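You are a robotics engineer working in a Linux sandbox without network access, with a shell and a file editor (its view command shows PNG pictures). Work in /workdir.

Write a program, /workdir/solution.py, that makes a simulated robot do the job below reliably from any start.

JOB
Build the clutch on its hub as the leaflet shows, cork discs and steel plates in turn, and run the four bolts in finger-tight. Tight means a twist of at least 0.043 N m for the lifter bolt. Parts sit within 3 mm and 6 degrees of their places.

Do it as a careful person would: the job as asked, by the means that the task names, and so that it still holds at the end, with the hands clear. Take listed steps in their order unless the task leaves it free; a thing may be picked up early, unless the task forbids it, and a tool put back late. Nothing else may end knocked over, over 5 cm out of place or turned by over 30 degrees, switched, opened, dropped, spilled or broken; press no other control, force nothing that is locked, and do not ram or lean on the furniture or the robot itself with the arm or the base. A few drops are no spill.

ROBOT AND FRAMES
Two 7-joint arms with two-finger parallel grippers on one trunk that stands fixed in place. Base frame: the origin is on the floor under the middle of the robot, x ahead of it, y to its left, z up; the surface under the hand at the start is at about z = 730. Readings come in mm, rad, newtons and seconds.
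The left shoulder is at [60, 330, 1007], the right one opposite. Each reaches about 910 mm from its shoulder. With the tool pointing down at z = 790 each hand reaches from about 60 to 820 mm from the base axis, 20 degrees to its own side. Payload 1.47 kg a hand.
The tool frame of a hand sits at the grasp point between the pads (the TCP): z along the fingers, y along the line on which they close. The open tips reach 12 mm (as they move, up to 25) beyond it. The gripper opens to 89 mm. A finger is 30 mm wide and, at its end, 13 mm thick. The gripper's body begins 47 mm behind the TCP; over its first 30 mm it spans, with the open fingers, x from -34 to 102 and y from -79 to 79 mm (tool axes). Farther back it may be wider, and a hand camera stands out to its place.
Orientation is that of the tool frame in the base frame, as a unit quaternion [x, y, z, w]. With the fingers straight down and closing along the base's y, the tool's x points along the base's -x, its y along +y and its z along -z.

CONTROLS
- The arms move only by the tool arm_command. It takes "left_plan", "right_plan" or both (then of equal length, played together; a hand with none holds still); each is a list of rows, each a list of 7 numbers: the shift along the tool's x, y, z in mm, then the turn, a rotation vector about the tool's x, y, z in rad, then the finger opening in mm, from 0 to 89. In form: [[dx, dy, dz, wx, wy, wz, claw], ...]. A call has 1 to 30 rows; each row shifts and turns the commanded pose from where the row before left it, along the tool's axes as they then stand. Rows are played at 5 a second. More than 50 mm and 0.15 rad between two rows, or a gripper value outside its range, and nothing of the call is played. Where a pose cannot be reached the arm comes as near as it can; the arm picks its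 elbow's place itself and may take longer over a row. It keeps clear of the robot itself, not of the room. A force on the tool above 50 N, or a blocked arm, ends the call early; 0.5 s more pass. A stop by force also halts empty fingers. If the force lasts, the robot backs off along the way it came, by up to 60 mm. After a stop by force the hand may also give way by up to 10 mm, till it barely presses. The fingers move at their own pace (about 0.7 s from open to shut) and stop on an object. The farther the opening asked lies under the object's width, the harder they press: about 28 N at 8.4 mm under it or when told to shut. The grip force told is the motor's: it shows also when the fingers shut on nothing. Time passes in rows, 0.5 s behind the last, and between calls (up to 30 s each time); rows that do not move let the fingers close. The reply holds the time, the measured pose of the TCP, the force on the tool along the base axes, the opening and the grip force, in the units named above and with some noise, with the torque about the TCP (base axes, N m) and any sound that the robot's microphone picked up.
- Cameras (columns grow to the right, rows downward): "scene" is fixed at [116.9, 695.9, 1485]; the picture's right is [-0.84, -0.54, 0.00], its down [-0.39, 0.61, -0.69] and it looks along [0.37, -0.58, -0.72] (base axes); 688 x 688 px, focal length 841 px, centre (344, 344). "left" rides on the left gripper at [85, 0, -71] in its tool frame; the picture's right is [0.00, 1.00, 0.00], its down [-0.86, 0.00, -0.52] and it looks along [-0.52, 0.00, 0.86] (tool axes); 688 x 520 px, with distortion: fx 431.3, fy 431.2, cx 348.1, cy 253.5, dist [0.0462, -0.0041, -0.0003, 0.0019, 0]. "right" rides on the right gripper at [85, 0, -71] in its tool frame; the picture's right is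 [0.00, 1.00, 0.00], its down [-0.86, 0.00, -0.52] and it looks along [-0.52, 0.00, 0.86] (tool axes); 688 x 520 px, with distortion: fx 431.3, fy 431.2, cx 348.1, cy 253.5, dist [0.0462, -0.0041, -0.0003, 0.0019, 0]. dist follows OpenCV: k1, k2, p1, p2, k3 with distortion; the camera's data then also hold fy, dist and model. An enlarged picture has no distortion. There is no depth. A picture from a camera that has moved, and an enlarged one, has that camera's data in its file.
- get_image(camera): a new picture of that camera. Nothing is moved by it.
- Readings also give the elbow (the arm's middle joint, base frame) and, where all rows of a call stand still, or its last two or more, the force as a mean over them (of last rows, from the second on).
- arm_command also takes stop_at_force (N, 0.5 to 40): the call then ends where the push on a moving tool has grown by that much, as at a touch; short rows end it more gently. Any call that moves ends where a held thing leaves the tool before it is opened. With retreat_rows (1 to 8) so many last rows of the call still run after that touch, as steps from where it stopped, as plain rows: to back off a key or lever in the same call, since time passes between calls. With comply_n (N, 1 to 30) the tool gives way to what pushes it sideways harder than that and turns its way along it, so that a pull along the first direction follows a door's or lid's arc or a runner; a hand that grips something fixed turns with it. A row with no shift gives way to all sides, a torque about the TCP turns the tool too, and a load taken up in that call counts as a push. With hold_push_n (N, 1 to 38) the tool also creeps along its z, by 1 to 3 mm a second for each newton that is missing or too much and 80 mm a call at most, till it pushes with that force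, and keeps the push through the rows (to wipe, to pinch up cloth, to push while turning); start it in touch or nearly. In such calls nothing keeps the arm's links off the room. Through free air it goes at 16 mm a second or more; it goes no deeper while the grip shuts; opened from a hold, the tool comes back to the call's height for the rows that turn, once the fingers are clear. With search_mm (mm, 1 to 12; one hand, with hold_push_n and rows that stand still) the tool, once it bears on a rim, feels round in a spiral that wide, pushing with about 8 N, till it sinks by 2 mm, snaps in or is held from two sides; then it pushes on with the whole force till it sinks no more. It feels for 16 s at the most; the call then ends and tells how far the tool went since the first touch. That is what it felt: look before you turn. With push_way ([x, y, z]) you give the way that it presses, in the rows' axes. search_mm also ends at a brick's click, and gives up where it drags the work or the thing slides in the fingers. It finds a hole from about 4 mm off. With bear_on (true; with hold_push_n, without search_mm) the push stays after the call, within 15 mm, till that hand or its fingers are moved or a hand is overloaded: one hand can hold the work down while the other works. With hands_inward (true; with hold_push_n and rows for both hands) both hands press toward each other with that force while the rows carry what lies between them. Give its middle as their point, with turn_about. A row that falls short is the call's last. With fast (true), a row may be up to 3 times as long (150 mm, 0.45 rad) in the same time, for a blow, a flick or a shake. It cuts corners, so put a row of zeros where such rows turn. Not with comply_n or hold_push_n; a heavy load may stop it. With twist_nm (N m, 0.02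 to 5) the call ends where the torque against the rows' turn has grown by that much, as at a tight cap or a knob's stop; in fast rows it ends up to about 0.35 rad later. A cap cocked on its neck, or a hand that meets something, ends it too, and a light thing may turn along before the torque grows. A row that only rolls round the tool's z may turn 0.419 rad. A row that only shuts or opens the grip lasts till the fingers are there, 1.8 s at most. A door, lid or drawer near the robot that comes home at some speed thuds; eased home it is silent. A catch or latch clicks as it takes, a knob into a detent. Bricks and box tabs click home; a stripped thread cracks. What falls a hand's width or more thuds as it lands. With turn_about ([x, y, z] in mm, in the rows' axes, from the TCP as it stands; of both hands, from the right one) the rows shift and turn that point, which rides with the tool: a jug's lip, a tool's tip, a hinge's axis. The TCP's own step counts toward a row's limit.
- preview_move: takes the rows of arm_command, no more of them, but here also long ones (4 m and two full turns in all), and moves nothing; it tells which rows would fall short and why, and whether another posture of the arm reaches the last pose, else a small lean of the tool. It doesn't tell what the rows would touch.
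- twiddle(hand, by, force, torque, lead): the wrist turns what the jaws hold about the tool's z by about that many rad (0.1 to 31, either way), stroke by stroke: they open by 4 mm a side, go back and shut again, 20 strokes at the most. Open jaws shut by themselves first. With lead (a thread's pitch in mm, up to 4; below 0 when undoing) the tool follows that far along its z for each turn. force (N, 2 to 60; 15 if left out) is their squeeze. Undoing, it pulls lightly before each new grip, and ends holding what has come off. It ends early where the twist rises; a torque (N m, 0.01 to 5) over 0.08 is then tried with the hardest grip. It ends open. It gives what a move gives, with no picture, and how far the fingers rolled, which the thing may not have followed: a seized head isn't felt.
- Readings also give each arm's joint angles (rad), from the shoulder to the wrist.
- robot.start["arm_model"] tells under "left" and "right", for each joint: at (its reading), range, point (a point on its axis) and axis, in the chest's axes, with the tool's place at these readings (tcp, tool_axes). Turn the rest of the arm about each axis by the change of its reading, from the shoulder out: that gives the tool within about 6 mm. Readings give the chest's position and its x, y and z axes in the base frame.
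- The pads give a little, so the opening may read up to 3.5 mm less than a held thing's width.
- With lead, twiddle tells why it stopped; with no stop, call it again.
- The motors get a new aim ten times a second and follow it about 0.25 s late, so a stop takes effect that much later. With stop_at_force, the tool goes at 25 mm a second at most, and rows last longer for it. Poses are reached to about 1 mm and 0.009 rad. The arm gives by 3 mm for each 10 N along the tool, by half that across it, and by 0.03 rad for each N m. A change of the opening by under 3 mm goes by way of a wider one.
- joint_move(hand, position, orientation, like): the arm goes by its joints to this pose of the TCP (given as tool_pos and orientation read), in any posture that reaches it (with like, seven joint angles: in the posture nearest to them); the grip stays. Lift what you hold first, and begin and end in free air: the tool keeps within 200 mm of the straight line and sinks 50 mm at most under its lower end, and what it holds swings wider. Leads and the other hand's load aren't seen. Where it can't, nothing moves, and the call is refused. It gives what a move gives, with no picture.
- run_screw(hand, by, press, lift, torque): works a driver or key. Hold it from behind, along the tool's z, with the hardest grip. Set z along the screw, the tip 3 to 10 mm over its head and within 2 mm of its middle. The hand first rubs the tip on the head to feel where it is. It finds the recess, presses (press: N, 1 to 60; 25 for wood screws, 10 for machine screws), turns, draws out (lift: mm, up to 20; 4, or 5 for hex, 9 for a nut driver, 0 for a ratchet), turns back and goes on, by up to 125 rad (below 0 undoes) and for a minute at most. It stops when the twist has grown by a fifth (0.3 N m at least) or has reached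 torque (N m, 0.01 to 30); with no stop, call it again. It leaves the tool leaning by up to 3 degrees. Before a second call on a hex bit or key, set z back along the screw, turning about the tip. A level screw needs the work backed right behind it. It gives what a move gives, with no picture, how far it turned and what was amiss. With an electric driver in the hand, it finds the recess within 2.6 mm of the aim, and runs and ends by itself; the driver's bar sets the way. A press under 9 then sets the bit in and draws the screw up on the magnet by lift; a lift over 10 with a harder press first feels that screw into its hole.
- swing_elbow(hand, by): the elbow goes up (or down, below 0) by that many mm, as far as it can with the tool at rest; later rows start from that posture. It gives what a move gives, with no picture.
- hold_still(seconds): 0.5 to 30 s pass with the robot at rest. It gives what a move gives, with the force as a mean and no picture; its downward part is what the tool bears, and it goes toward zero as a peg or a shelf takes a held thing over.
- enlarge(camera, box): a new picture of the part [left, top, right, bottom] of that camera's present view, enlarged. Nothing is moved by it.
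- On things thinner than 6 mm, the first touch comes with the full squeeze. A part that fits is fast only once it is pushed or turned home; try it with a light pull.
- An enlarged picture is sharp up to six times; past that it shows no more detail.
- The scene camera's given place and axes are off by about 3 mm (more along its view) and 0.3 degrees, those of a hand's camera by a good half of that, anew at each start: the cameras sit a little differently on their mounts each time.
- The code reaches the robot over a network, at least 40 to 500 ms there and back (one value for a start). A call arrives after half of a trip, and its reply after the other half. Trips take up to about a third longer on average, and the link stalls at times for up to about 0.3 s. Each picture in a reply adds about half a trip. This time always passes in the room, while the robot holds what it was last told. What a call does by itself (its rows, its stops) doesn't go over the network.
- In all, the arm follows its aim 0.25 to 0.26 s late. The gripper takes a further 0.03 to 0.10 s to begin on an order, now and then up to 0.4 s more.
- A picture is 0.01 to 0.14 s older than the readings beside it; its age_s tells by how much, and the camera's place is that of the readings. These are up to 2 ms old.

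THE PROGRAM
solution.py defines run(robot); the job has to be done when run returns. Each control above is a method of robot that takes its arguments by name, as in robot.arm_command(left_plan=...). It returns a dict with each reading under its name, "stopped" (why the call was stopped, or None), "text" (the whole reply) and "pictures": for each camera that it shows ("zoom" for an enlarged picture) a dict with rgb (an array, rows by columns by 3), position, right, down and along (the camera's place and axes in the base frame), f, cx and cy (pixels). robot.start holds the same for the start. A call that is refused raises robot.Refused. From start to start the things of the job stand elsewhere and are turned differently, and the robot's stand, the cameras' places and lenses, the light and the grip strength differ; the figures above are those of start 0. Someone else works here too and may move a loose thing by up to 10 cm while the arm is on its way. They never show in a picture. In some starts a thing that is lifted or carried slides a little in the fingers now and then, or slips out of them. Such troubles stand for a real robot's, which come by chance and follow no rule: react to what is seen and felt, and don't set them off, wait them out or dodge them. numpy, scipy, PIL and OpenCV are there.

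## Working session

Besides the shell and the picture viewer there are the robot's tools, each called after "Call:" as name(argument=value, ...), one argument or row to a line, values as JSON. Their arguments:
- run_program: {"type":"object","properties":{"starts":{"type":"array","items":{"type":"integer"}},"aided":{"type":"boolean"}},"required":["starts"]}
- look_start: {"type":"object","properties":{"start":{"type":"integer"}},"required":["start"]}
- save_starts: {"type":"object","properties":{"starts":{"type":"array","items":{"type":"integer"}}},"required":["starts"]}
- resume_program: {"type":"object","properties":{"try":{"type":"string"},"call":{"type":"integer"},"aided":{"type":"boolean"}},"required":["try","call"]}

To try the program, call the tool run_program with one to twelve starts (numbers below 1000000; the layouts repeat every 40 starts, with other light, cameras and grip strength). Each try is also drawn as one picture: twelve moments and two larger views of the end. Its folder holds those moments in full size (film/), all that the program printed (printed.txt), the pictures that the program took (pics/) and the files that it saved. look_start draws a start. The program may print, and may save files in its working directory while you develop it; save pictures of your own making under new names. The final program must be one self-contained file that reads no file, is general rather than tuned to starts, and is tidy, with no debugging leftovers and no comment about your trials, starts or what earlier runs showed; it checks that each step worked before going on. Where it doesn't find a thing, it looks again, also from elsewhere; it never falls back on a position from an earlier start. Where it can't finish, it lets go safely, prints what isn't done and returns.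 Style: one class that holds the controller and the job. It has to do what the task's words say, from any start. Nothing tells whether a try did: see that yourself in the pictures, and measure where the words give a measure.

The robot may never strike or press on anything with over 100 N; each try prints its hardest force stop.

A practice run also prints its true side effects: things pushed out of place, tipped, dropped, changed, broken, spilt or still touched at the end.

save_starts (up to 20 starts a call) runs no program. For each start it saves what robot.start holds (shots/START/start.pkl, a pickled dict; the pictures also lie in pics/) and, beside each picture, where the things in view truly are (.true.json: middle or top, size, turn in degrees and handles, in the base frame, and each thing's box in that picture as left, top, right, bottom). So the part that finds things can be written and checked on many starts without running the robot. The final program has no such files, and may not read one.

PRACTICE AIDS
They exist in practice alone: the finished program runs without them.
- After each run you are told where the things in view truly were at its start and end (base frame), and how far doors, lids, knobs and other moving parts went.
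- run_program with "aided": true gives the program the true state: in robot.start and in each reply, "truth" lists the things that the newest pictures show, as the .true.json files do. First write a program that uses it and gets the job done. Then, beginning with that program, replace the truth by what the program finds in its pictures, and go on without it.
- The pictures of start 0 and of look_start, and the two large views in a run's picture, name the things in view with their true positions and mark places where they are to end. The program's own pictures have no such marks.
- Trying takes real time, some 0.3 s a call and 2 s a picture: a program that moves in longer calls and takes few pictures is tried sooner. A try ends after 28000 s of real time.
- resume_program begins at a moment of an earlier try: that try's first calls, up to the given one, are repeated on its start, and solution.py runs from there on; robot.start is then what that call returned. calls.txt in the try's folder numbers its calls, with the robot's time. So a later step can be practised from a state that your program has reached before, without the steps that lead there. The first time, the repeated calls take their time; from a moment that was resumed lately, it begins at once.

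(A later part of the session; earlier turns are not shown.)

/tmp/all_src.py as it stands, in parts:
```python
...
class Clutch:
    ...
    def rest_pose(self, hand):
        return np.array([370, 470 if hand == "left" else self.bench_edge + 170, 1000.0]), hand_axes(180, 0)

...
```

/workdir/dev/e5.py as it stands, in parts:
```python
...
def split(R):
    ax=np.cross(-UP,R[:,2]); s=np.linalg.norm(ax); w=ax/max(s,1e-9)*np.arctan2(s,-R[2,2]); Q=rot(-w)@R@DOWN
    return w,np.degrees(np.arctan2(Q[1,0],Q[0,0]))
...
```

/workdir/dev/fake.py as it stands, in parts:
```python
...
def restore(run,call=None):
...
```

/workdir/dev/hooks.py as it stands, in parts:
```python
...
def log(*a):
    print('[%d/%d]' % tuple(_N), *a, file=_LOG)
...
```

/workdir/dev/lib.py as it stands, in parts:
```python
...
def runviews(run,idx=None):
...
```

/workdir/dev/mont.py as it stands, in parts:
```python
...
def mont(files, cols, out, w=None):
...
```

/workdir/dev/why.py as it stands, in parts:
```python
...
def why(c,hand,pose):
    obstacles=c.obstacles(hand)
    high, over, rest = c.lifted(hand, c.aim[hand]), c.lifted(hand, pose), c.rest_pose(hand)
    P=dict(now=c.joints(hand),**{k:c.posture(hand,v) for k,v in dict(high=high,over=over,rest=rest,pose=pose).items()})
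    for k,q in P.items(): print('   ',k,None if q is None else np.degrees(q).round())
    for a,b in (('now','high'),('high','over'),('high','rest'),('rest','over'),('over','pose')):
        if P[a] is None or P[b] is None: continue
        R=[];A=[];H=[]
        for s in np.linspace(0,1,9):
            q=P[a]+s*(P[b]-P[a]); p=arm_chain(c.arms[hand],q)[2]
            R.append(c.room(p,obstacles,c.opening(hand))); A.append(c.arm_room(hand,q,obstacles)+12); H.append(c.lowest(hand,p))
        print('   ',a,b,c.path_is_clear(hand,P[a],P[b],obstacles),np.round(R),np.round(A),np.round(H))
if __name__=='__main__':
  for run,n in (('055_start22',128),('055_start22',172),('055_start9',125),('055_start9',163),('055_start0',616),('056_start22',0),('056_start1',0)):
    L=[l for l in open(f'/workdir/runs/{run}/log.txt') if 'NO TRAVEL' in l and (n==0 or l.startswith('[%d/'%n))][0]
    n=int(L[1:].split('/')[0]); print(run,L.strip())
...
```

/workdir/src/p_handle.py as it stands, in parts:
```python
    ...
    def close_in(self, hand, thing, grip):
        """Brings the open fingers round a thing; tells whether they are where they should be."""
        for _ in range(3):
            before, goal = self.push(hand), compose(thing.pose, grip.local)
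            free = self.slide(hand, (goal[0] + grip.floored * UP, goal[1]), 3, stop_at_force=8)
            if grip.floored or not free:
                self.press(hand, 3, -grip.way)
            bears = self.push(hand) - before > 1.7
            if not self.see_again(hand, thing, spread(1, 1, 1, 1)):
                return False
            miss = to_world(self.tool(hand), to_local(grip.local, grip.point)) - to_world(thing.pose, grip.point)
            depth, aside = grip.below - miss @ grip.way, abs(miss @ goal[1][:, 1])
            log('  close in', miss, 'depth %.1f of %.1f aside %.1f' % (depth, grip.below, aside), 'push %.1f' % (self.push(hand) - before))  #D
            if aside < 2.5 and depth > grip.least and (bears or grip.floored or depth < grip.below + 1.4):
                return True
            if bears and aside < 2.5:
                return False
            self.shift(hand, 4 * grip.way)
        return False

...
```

View /workdir/view/a.png

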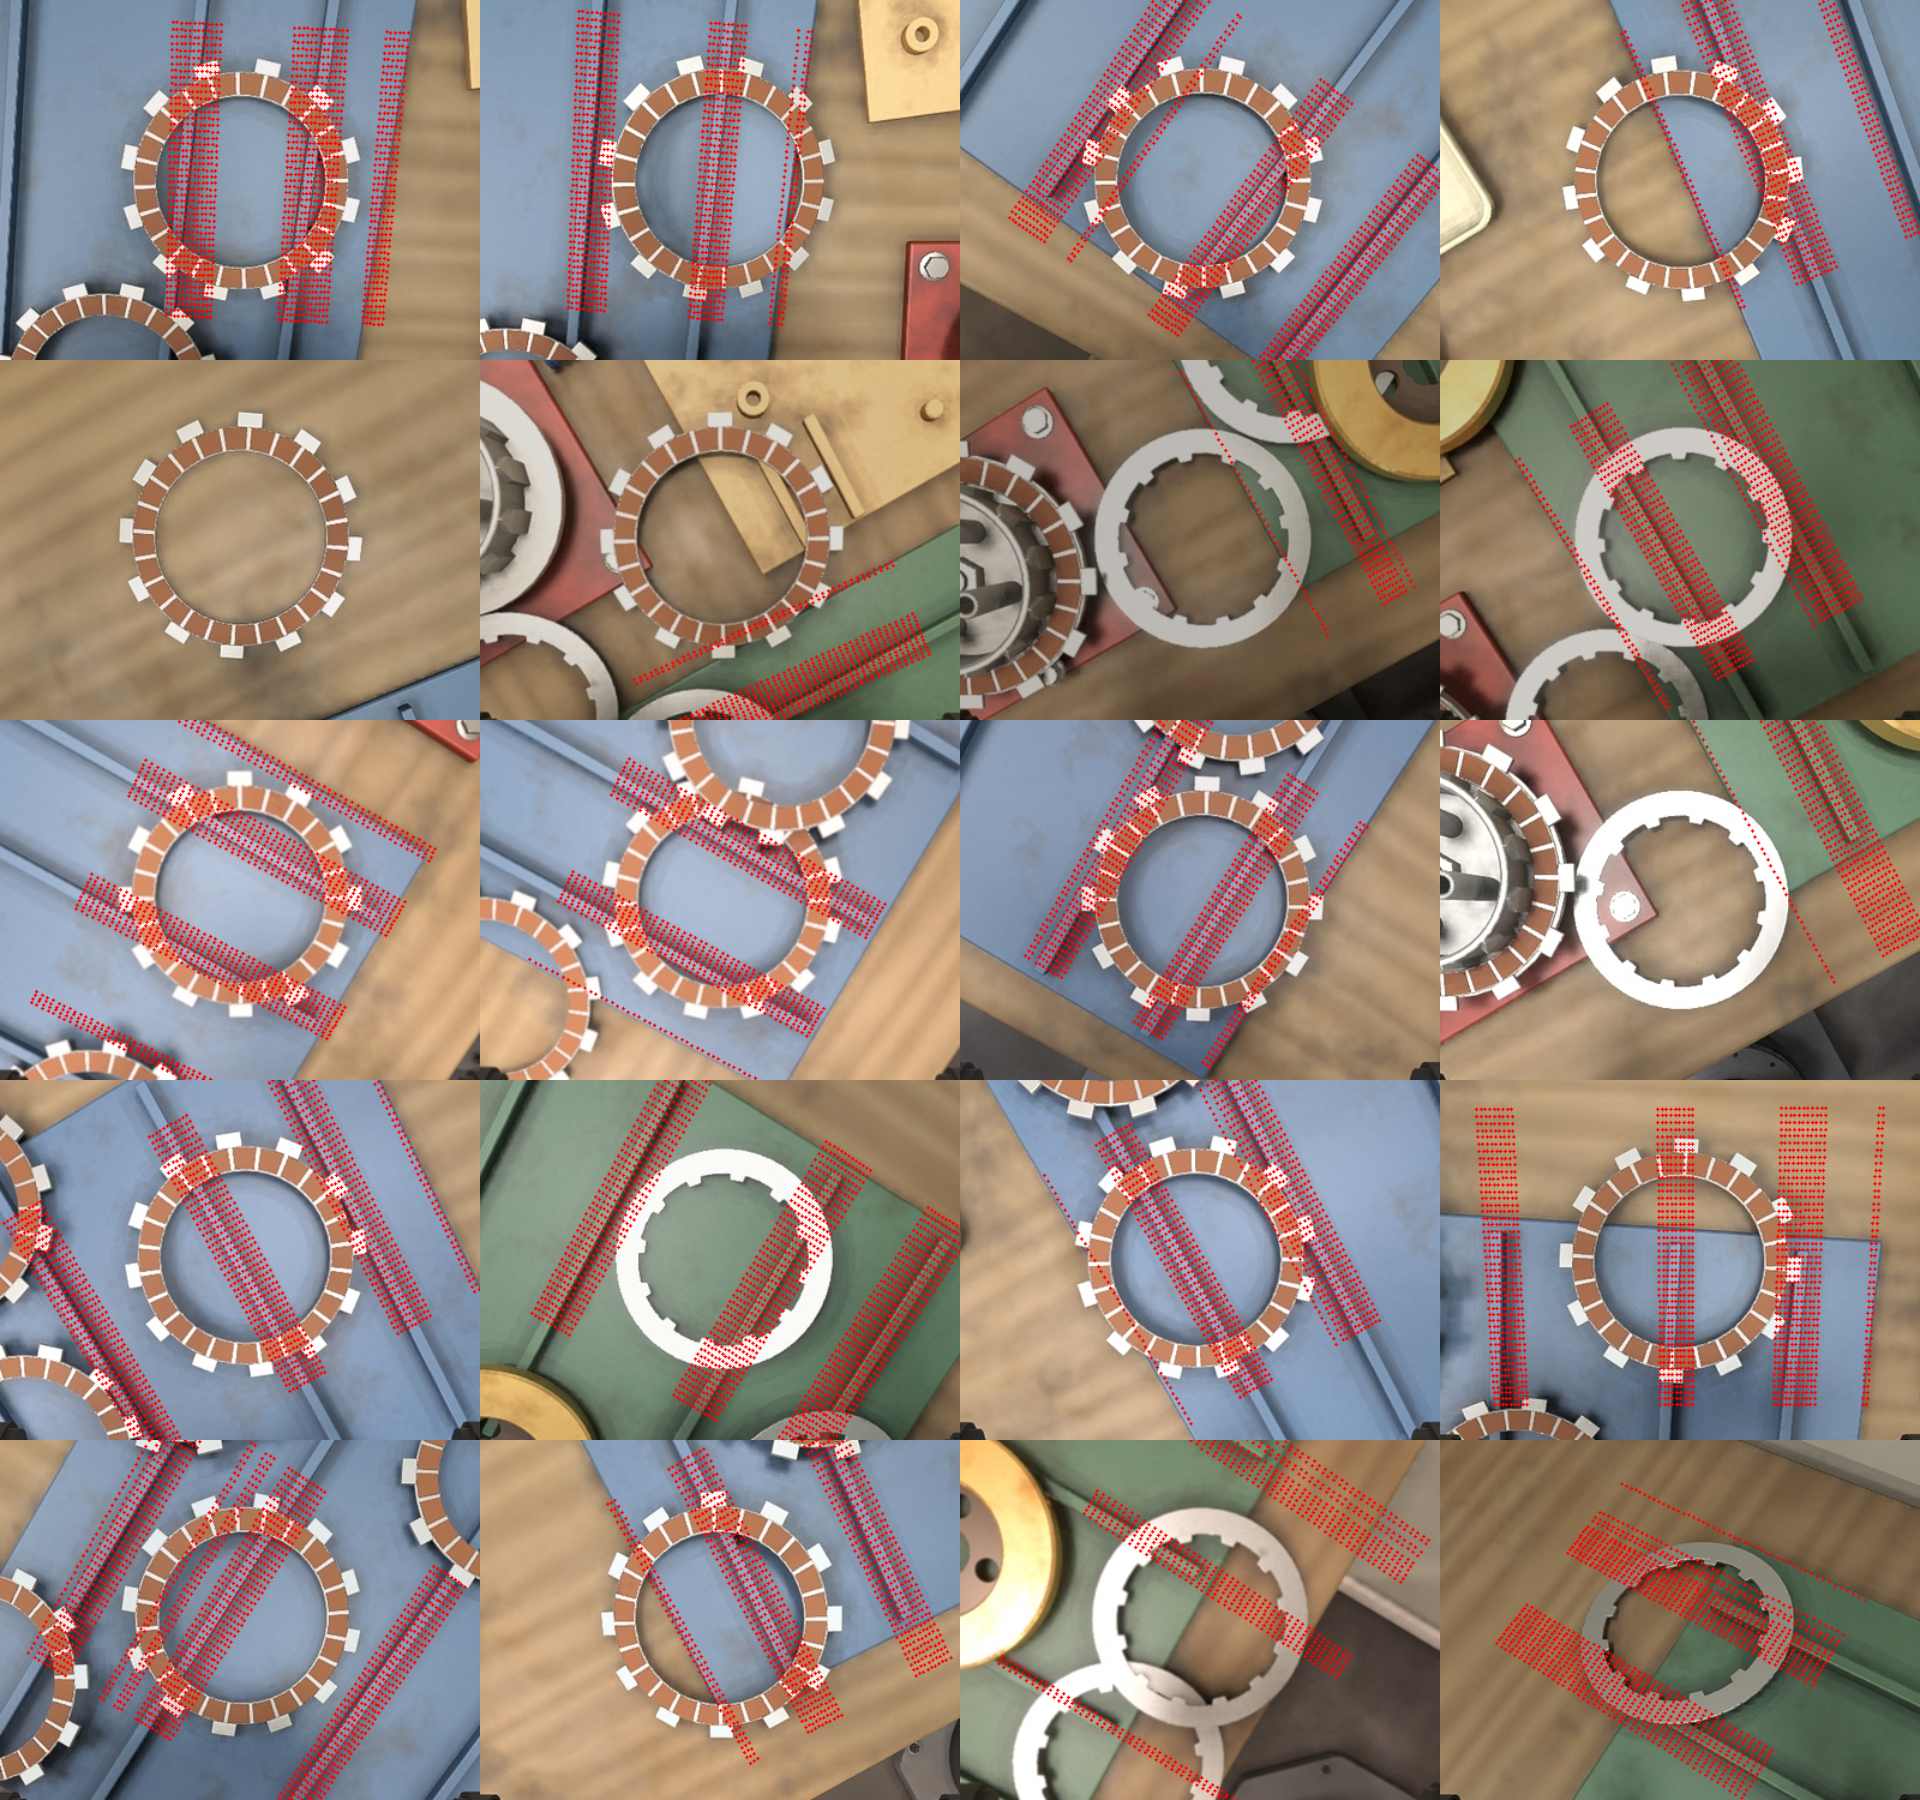

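```bash
cd /workdir/dev && sed -i 's/path_is_clear/swing_is_clear/' why.py && python3 - <<'E'
from why import *
c=restore('057_start8',23); print(c.bench_edge,c.aim['right'][0]); why(c,'right',c.rest_pose('right'))
ims=[]
for run in sorted(glob.glob('/workdir/runs/057*')):
    run=run.split('/')[-1]; L=open(f'/workdir/runs/{run}/log.txt').read().split('\n'); 
    for i,l in enumerate(L):
        if 'no pick' in l:
            g=[m for m in L[:i] if '] grip' in m][-1]; ci=[m for m in L[:i] if 'close in' in m][-1]; t=[m for m in L[:i] if 'TEST' in m][-1]
            if '(0,' not in t: continue
            p=int(ci[1:ci.index(']')].split('/')[1]); print(run,g[g.index('cost'):],ci[ci.index('depth'):])
            v=runviews(run,[p])[p]; im=v.rgb[...,::-1].copy(); cv2.putText(im,run+' %d'%p,(8,30),0,1,(0,255,255),2); ims.append(im)
mont(ims,4,'/workdir/view/a.png',400)
E
```

```text
-487.0 [ 310.49   -2.36 1022.28]
    now [ 58. -21.   3. 133. -21.  59.  71.]
    high [ 62. -21.   0. 133. -23.  59.  72.]
    over [  2. -33.   0. 141.  -0.  72.   2.]
    rest [  2. -33.   0. 141.  -0.  72.   2.]
    pose [  2. -33.   0. 141.  -0.  72.   2.]
    now high True [94. 94. 94. 94. 94. 94. 94. 94. 94.] [38. 38. 37. 37. 37. 36. 36. 36. 35.] [1006. 1005. 1005. 1005. 1005. 1005. 1005. 1005. 1005.]
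    high over False [94. 94. 94. 94. 94. 94. 94. 94. 94.] [35. 20.  8. -1. -5. -6. -2.  6. 18.] [1005. 1000.  995.  992.  989.  987.  987.  987.  988.]
    high rest False [94. 94. 94. 94. 94. 94. 94. 94. 94.] [35. 20.  8. -1. -5. -6. -2.  6. 18.] [1005. 1000.  995.  992.  989.  987.  987.  987.  988.]
    rest over True [94. 94. 94. 94. 94. 94. 94. 94. 94.] [18. 18. 18. 18. 18. 18. 18. 18. 18.] [988. 988. 988. 988. 988. 988. 988. 988. 988.]
    over pose True [94. 94. 94. 94. 94. 94. 94. 94. 94.] [18. 18. 18. 18. 18. 18. 18. 18. 18.] [988. 988. 988. 988. 988. 988. 988. 988. 988.]
057_start12 cost 4.3 room 29.0 at [537.81 128.81 744.39] below 5.5 width 19.799999999999997 rough 0.21 z [ 0.  0. -1.] of 16 depth 2.1 of 5.5 aside 0.5 push 7.3
057_start12 cost 7.7 room 9.7 at [433.7  154.27 745.  ] below 5.5 width 19.799999999999997 rough 0.33 z [ 0.17  0.02 -0.99] of 11 depth -1.6 of 5.5 aside 0.5 push 3.6
057_start13 cost 2.5 room 33.8 at [538.62 107.84 744.88] below 5.5 width 19.799999999999997 rough 0.12 z [-0.  0. -1.] of 16 depth 2.7 of 5.5 aside 1.0 push 6.2
057_start13 cost 6.7 room 16.6 at [542.99 243.74 747.12] below 5.5 width 19.799999999999997 rough 0.33 z [ 0.01 -0.17 -0.99] of 20 depth 1.3 of 5.5 aside 0.3 push 3.1
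057_start13 cost 7.5 room 13.2 at [540.3  167.12 741.62] below 5.5 width 19.799999999999997 rough 0.24 z [-0.01  0.14 -0.99] of 8 depth 1.5 of 5.5 aside 0.2 push 5.6
057_start13 cost 8.0 room 5.6 at [468.85 207.01 746.88] below 5.5 width 19.799999999999997 rough 0.40 z [-0.    0.14 -0.99] of 8 depth 3.1 of 5.5 aside 1.5 push 5.0
057_start13 cost 6.0 room 25.0 at [496.83 169.86 743.16] below 5.5 width 19.799999999999997 rough 0.30 z [-0.    0.13 -0.99] of 8 depth 1.5 of 5.5 aside 0.1 push 3.3
057_start2 cost 5.1 room 34.7 at [643.28 179.86 744.22] below 4.0 width 19.799999999999997 rough 0.26 z [-0. -0. -1.] of 20 depth 1.9 of 4.0 aside 0.5 push 3.1
057_start3 cost 3.9 room 34.1 at [464.56 113.52 745.03] below 5.5 width 19.799999999999997 rough 0.20 z [-0.  0. -1.] of 20 depth 1.9 of 5.5 aside 0.0 push 5.0
057_start3 cost 4.7 room 34.0 at [466.96 113.61 744.83] below 5.5 width 19.799999999999997 rough 0.23 z [ 0. -0. -1.] of 20 depth 2.4 of 5.5 aside 0.9 push 2.1
057_start9 cost 5.3 room 14.2 at [481.96 315.21 745.41] below 5.5 width 19.799999999999997 rough 0.26 z [-0.  0. -1.] of 20 depth 2.1 of 5.5 aside 1.6 push 6.8
057_start9 cost 5.4 room 13.0 at [482.12 315.55 744.78] below 4.0 width 19.799999999999997 rough 0.27 z [ 0.  0. -1.] of 20 depth 1.7 of 4.0 aside 1.8 push 5.5
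057_start9 cost 5.8 room 33.4 at [492.94 149.35 744.34] below 5.5 width 19.799999999999997 rough 0.29 z [ 0.  0. -1.] of 20 depth 2.7 of 5.5 aside 1.7 push 4.3
057_start9 cost 5.4 room 33.8 at [404.65 270.16 744.79] below 5.5 width 19.799999999999997 rough 0.27 z [ 0.  0. -1.] of 20 depth 1.7 of 5.5 aside 0.5 push 2.9
057_start9 cost 5.6 room 34.2 at [470.72 271.7  745.21] below 5.5 width 19.799999999999997 rough 0.28 z [ 0.  0. -1.] of 20 depth 1.8 of 5.5 aside 0.4 push 1.7
```

View /workdir/view/a.png

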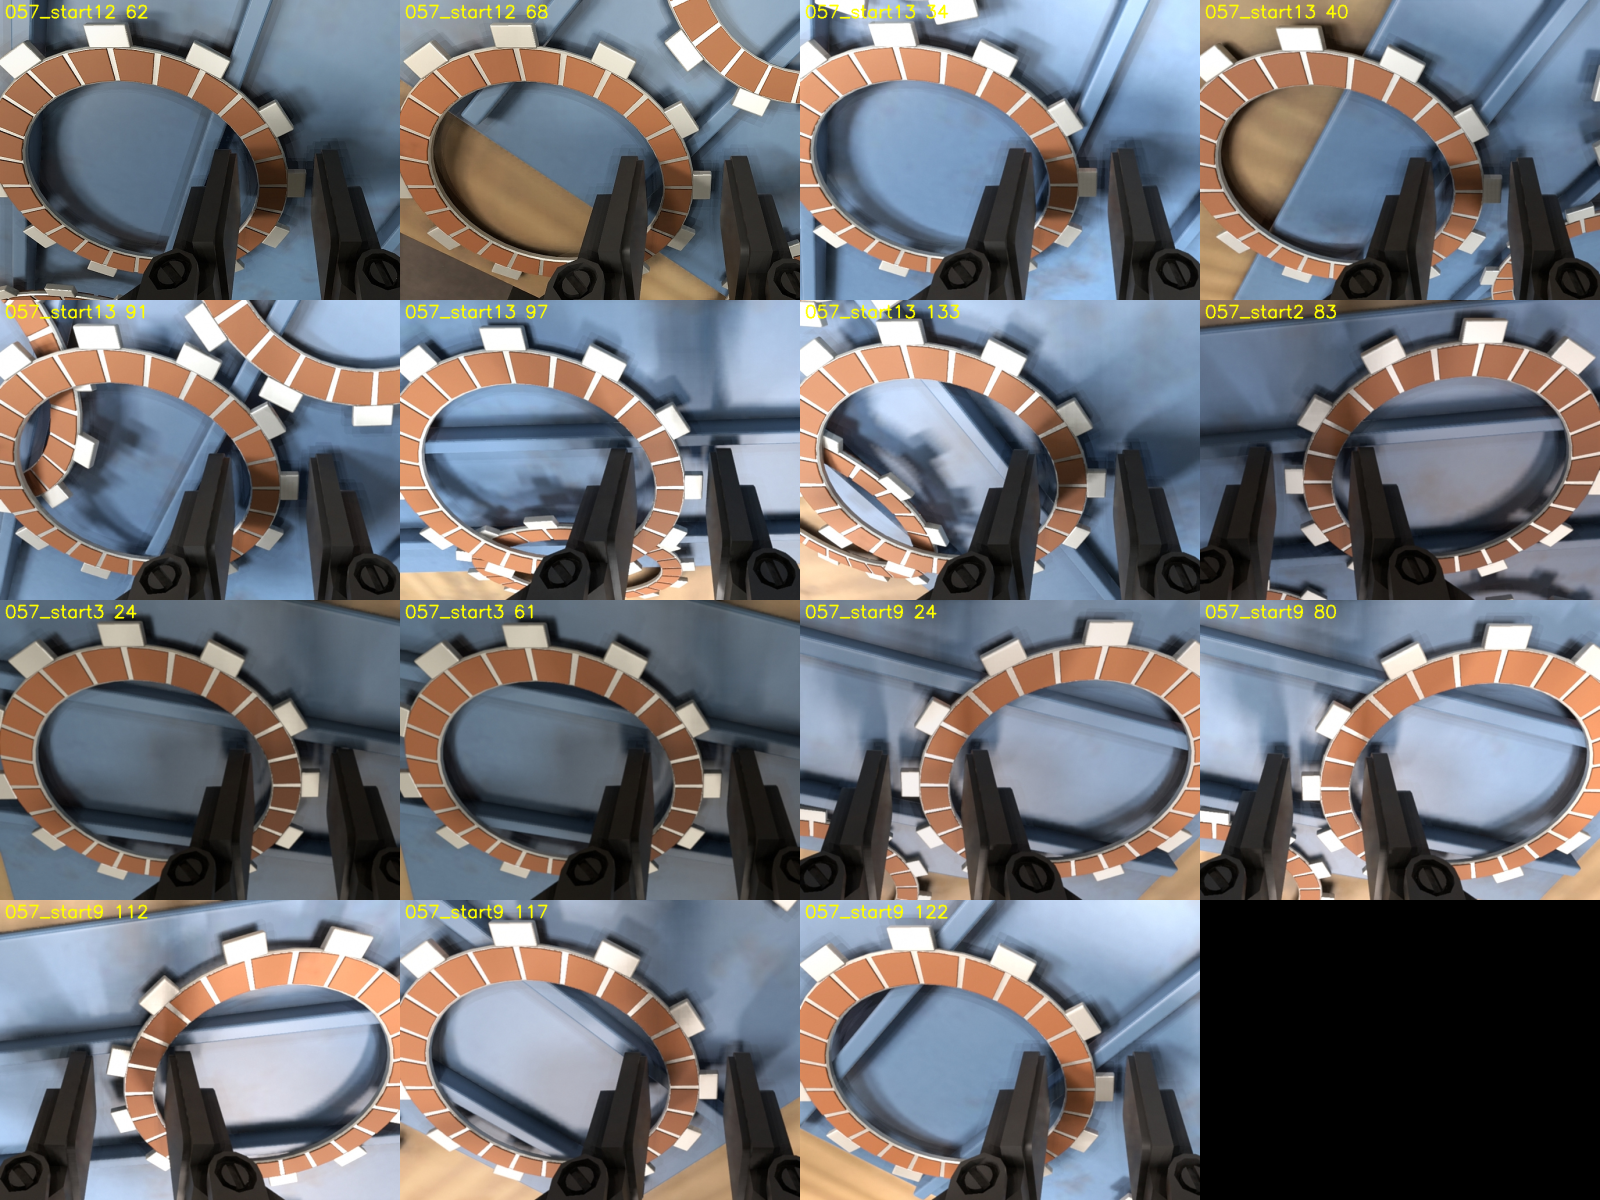

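```bash
cd /workdir; wc -l src/*.py; cat src/a_base.py src/b_shapes.py
```

```text
  110 src/a_base.py
  127 src/b_shapes.py
  267 src/c_fit.py
  117 src/d_hand.py
  193 src/e_room.py
  153 src/f_hint.py
  140 src/m_core.py
  161 src/n_travel.py
  145 src/o_find.py
  255 src/p_handle.py
  260 src/q_job.py
 1928 total
"""Builds a multi-plate clutch on its hub with two arms and their hand cameras.

Lengths are in mm, angles in radians unless a name or a docstring says degrees.
A pose is a pair (position, rotation matrix).
"""
from bisect import bisect
from functools import partial
from itertools import islice, product
from operator import attrgetter, itemgetter
from types import SimpleNamespace as Record

import cv2
import numpy as np
from scipy.spatial.distance import cdist
from scipy.spatial.transform import Rotation

HANDS = ("left", "right")
RINGS, ROUND, SLIM = ("cork", "steel"), ("cork", "steel", "gold"), ("spring", "bolt")
UP = np.array([0.0, 0.0, 1.0])
FINGERS_DOWN = np.diag([-1.0, 1.0, -1.0])
TABLE = 730.0
RIB_TOP = TABLE + 13
LEVELS = (TABLE, TABLE + 6, RIB_TOP)
CRUISE = TABLE + 115
HOVER = 15.0
RELEASE = 5.5
ROLL = 23.0
FINGER_TIGHT = 0.1
OVERVIEW, CLOSE_VIEW = 390.0, 250.0
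LIKELY = 0.4
DRAW_BACK = 45.0
WORK_AREA = np.array([(-140.0, -465.0), (420.0, 520.0)])


# ---------------------------------------------------------------- geometry

def without(things, thing):
    return [other for other in things if other is not thing]


def unit(v):
    v = np.asarray(v, float)
    return v / np.maximum(np.linalg.norm(v, axis=-1, keepdims=True), 1e-9)


def norm(v):
    return np.linalg.norm(v, axis=-1)


def turn(vector):
    """Rotation matrix of a rotation vector."""
    return cv2.Rodrigues(np.array(vector, float))[0]


def turn_of(matrix):
    return Rotation.from_matrix(matrix).as_rotvec()


def about_x(degrees):
    return turn([np.radians(degrees), 0, 0])


def about_y(degrees):
    return turn([0, np.radians(degrees), 0])


def about_z(degrees):
    return turn([0, 0, np.radians(degrees)])


def swing(start, end):
    """The shortest rotation that takes one direction to another."""
    axis = np.cross(unit(start), unit(end))
    if norm(axis) < 1e-9:
        axis = np.cross(unit(start), [0.6, 0.8, 0.0]) * 1e-8
    return turn(unit(axis * 1e6) * np.arctan2(norm(axis), unit(start) @ unit(end)))


def degrees_between(a, b):
    return np.degrees(np.arccos(np.clip(unit(a) @ unit(b), -1, 1)))


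def wrap(value, period=360.0):
    return (value + period / 2) % period - period / 2


def heading(v):
    """Degrees from the x axis to a vector, seen from above."""
    return np.degrees(np.arctan2(v[1], v[0]))


def spoke(degrees):
    a = np.radians(degrees)
    return np.stack([np.cos(a), np.sin(a), 0 * a], -1)


def to_world(pose, points):
    return np.asarray(points, float) @ pose[1].T + pose[0]


def to_local(pose, points):
    return (np.asarray(points, float) - pose[0]) @ pose[1]


def compose(outer, inner):
    return to_world(outer, inner[0]), outer[1] @ inner[1]


def inverse(pose):
    return -pose[1].T @ pose[0], pose[1].T


# ------------------------------------------------------------------ shapes
# A shape has its origin under its middle and z along its axis. It is a set of
# edge points (place, tangent, normal of the wall, +1 for an upper edge or -1
# for a lower one, 1 if the edge looks the same at any turn about z) and a set
# of tubes (x, y, inner radius, outer radius, bottom, top) that hide edges.

def arc(radius, degrees, centre=(0, 0), hole=False):
    """Points of a circle at the given angles, with the normals of its wall."""
    way = spoke(np.asarray(degrees, float).ravel())
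    return way * radius + [*centre, 0], -way if hole else way


def circle(radius, count, centre=(0, 0), hole=False):
    return arc(radius, (np.arange(count) + 0.5) * 360 / count, centre, hole)


def repeated(points, normals, count, first=0.0):
    turns = [about_z(first + 360 / count * k) for k in range(count)]
    flat = [np.c_[np.array(a, float), np.zeros(len(a))] for a in (points, normals)]
    return tuple(np.vstack([a @ t.T for t in turns]) for a in flat)


def edge(contour, z, side=1, is_round=False):
    points, normals = contour
    tags = np.tile([side, is_round], (len(points), 1))
    return np.c_[points + z * UP, np.cross(UP, normals), normals, tags]


def wall(contour, bottom, top, is_round=False):
    return np.vstack([edge(contour, top, 1, is_round), edge(contour, bottom, -1, is_round)])


def shape(edges, tubes, period, flanks=()):
    tubes = np.array(tubes, float)
    return Record(edges=np.vstack(edges), tubes=tubes, period=period, flanks=flanks,
                  radius=(norm(tubes[:, :2]) + tubes[:, 3]).max(), height=tubes[:, 5].max())


def twelfths(*offsets):
    return np.add.outer(np.arange(12) * 30.0, offsets)


def teeth(root, tip, width):
    """Tips and flanks of twelve square teeth."""
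    way, half, middle = np.sign(tip - root), width / 2, (root + tip) / 2
    return repeated([(tip, -half / 2), (tip, half / 2), (middle, -half), (middle, half)],
                    [(way, 0), (way, 0), (0, -1), (0, 1)], 12)


def star_rim():
    half = np.array([(20.4, 5), (22.2, 9), (23.2, 14.3), (22.5, 18.7)])
    slant = spoke(np.array([-25.0, -21, 0, 22]))[:, :2]
    return repeated([(19, 0), *half, (21.1, 21.1), *half[:, ::-1]],
                    [(1, 0), *slant, (0.707, 0.707), *slant[:, ::-1]], 4)


def hub_shape():
    sides = ([(58.6, y) for y in range(-60, 61, 15)], [(x, 68.4) for x in range(-48, 49, 16)])
    edges = [wall(circle(51.8, 60), FLANGE_TOP - 4, FLANGE_TOP, True),
             edge(circle(36.1, 48), DRUM_TOP, 1, True),
             edge(circle(34.2, 48, hole=True), DRUM_TOP, 1, True),
             edge(repeated(sides[0], [(1, 0)] * len(sides[0]), 2), 0),
             edge(repeated(sides[1], [(0, 1)] * len(sides[1]), 2), 0)]
    edges += [edge(circle(3.15, 12, p, hole=True), POST_TOP) for p in POSTS]
    posts = [(*p, 0, 5, 30, POST_TOP) for p in POSTS]
    tubes = [(0, 0, 0, 51.8, FLANGE_TOP - 4, FLANGE_TOP), (0, 0, 34.2, 36.1, FLANGE_TOP, DRUM_TOP),
             (0, 0, 34.2, 39, FLANGE_TOP, DRUM_TOP - 6), (0, 0, 0, 25, 0, FLANGE_TOP),
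             *[(*screw, 0, 7.5, 0, 5.5) for screw in SCREWS]]
    return shape(edges, tubes + posts, 180, [(*p, 5, DRUM_TOP + 2, POST_TOP - 2) for p in POSTS])


def bolt_shape():
    corners = [[*(5.77 * spoke(angle) + z * UP), *UP, *spoke(angle + slant), 0, 0]
               for angle in np.arange(30.0, 360, 60) for z, slant in ((15.5, -25), (16.7, 25), (17.9, -25), (19.1, 25))]
    edges = [edge(circle(4.45, 16), 21, 1, True), wall(circle(7, 28), 13, 14.15, True),
             edge(circle(2.9, 10), 0.4, -1, True), corners,
             edge(repeated([(5, -1.73), (5, 0), (5, 1.73)], [(1, 0)] * 3, 6), 20.4)]
    return shape(edges, [(0, 0, 0, 3, 0, 13), (0, 0, 0, 7, 13, 14.15), (0, 0, 0, 5.2, 14.15, 20.4)], 60,
                 [(0, 0, 2.8, 1, 12)])


def coil(turns=5.5, end=0.9, rise=2.05, radius=6.8, low=1.08):
    """The middle of a spring's wire; the coils at its ends lie closer."""
    along = np.linspace(0, turns, int(turns * 64))
    heights = np.interp(along, [0, end, turns - end, turns], [low, low + rise, 22 - low - rise, 22 - low])
    return radius * spoke(360 * along) + heights[:, None] * UP


COIL, WIRE = coil(), 1.06
POST = 14.85
POSTS = [(POST, POST), (-POST, -POST), (-POST, POST), (POST, -POST)]
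SCREWS = list(product((-48, 48), (-58, 58)))
FLANGE, FLANGE_TOP, DRUM_TOP, POST_TOP = 51.8, 26.0, 51.8, 71.6
BASE_SIZE, BASE_TOP, BOLT_SEAT = np.array([58.6, 68.4]), TABLE + 8, 61.7
STEPS = [*[(RINGS[k % 2], (0, 0, FLANGE_TOP - 0.2 + 2.22 * k)) for k in range(7)], ("gold", (0, 0, 41.8)),
         *[("spring", (*post, 46.0)) for post in POSTS], ("star", (0, 0, 68.2)), *[("bolt", (*post, 68.0)) for post in POSTS]]
NAMES = {"cork": "cork disc", "steel": "steel plate", "gold": "pressure plate", "spring": "spring",
         "star": "star plate", "bolt": "bolt"}
SHAPES = {
    "hub": hub_shape(),
    "posts": shape([edge(circle(3.15, 24, p, hole=True), POST_TOP) for p in POSTS],
                   [(*p, 0, 5, 30, POST_TOP) for p in POSTS], 90),
    "cork": shape([edge(arc(50.7, twelfths(3.5, 11, 19, 26.5)), 3, 1, True),
                   edge(circle(40.7, 48, hole=True), 3, 1, True),
                   edge(circle(40.05, 48, hole=True), 2.1, 1, True),
                   edge(circle(40.05, 48, hole=True), 0.7, -1, True),
                   edge(teeth(52, 57, 11.2), 2.3)],
                  [(0, 0, 40.1, 51, 0, 3)], 30),
    "steel": shape([wall(circle(51.1, 72), 0, 2, True),
                    wall(arc(40.2, twelfths(8, 15, 22), hole=True), 0, 2, True),
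                    edge(teeth(40.2, 37.3, 6.2), 2)],
                   [(0, 0, 40.2, 51.1, 0, 2)], 30),
    "gold": shape([edge(circle(51.5, 60), 13.4, 1, True), edge(circle(52.9, 60), 12, 1, True),
                   edge(circle(52.9, 60), 1, -1, True),
                   edge(circle(29.7, 40, hole=True), 12.6, 1, True),
                   edge(circle(11.3, 20, hole=True), 3.4, 1, True),
                   *[edge(circle(5.5, 12, p, hole=True), 3.4) for p in POSTS]],
                  [(0, 0, 29.3, 53, 0, 12.4), (0, 0, 11.3, 30, 0, 3.4)], 90),
    "star": shape([wall(star_rim(), 0.4, 4.7),
                   edge(circle(10.45, 28), 7.5, 1, True), edge(circle(7, 20), 7.5, 1, True),
                   *[edge(circle(5.5, 12, p, hole=True), 5) for p in POSTS]],
                  [(0, 0, 5, 13, 0, 8), *[(*p, 5.5, 8.5, 0, 5) for p in POSTS]], 90),
    "spring": shape([wall(circle(6.85, 24), 1.8, 20.2, True)], [(0, 0, 5.7, 8, 0, 22)], 360),
    "bolt": bolt_shape(),
}
```

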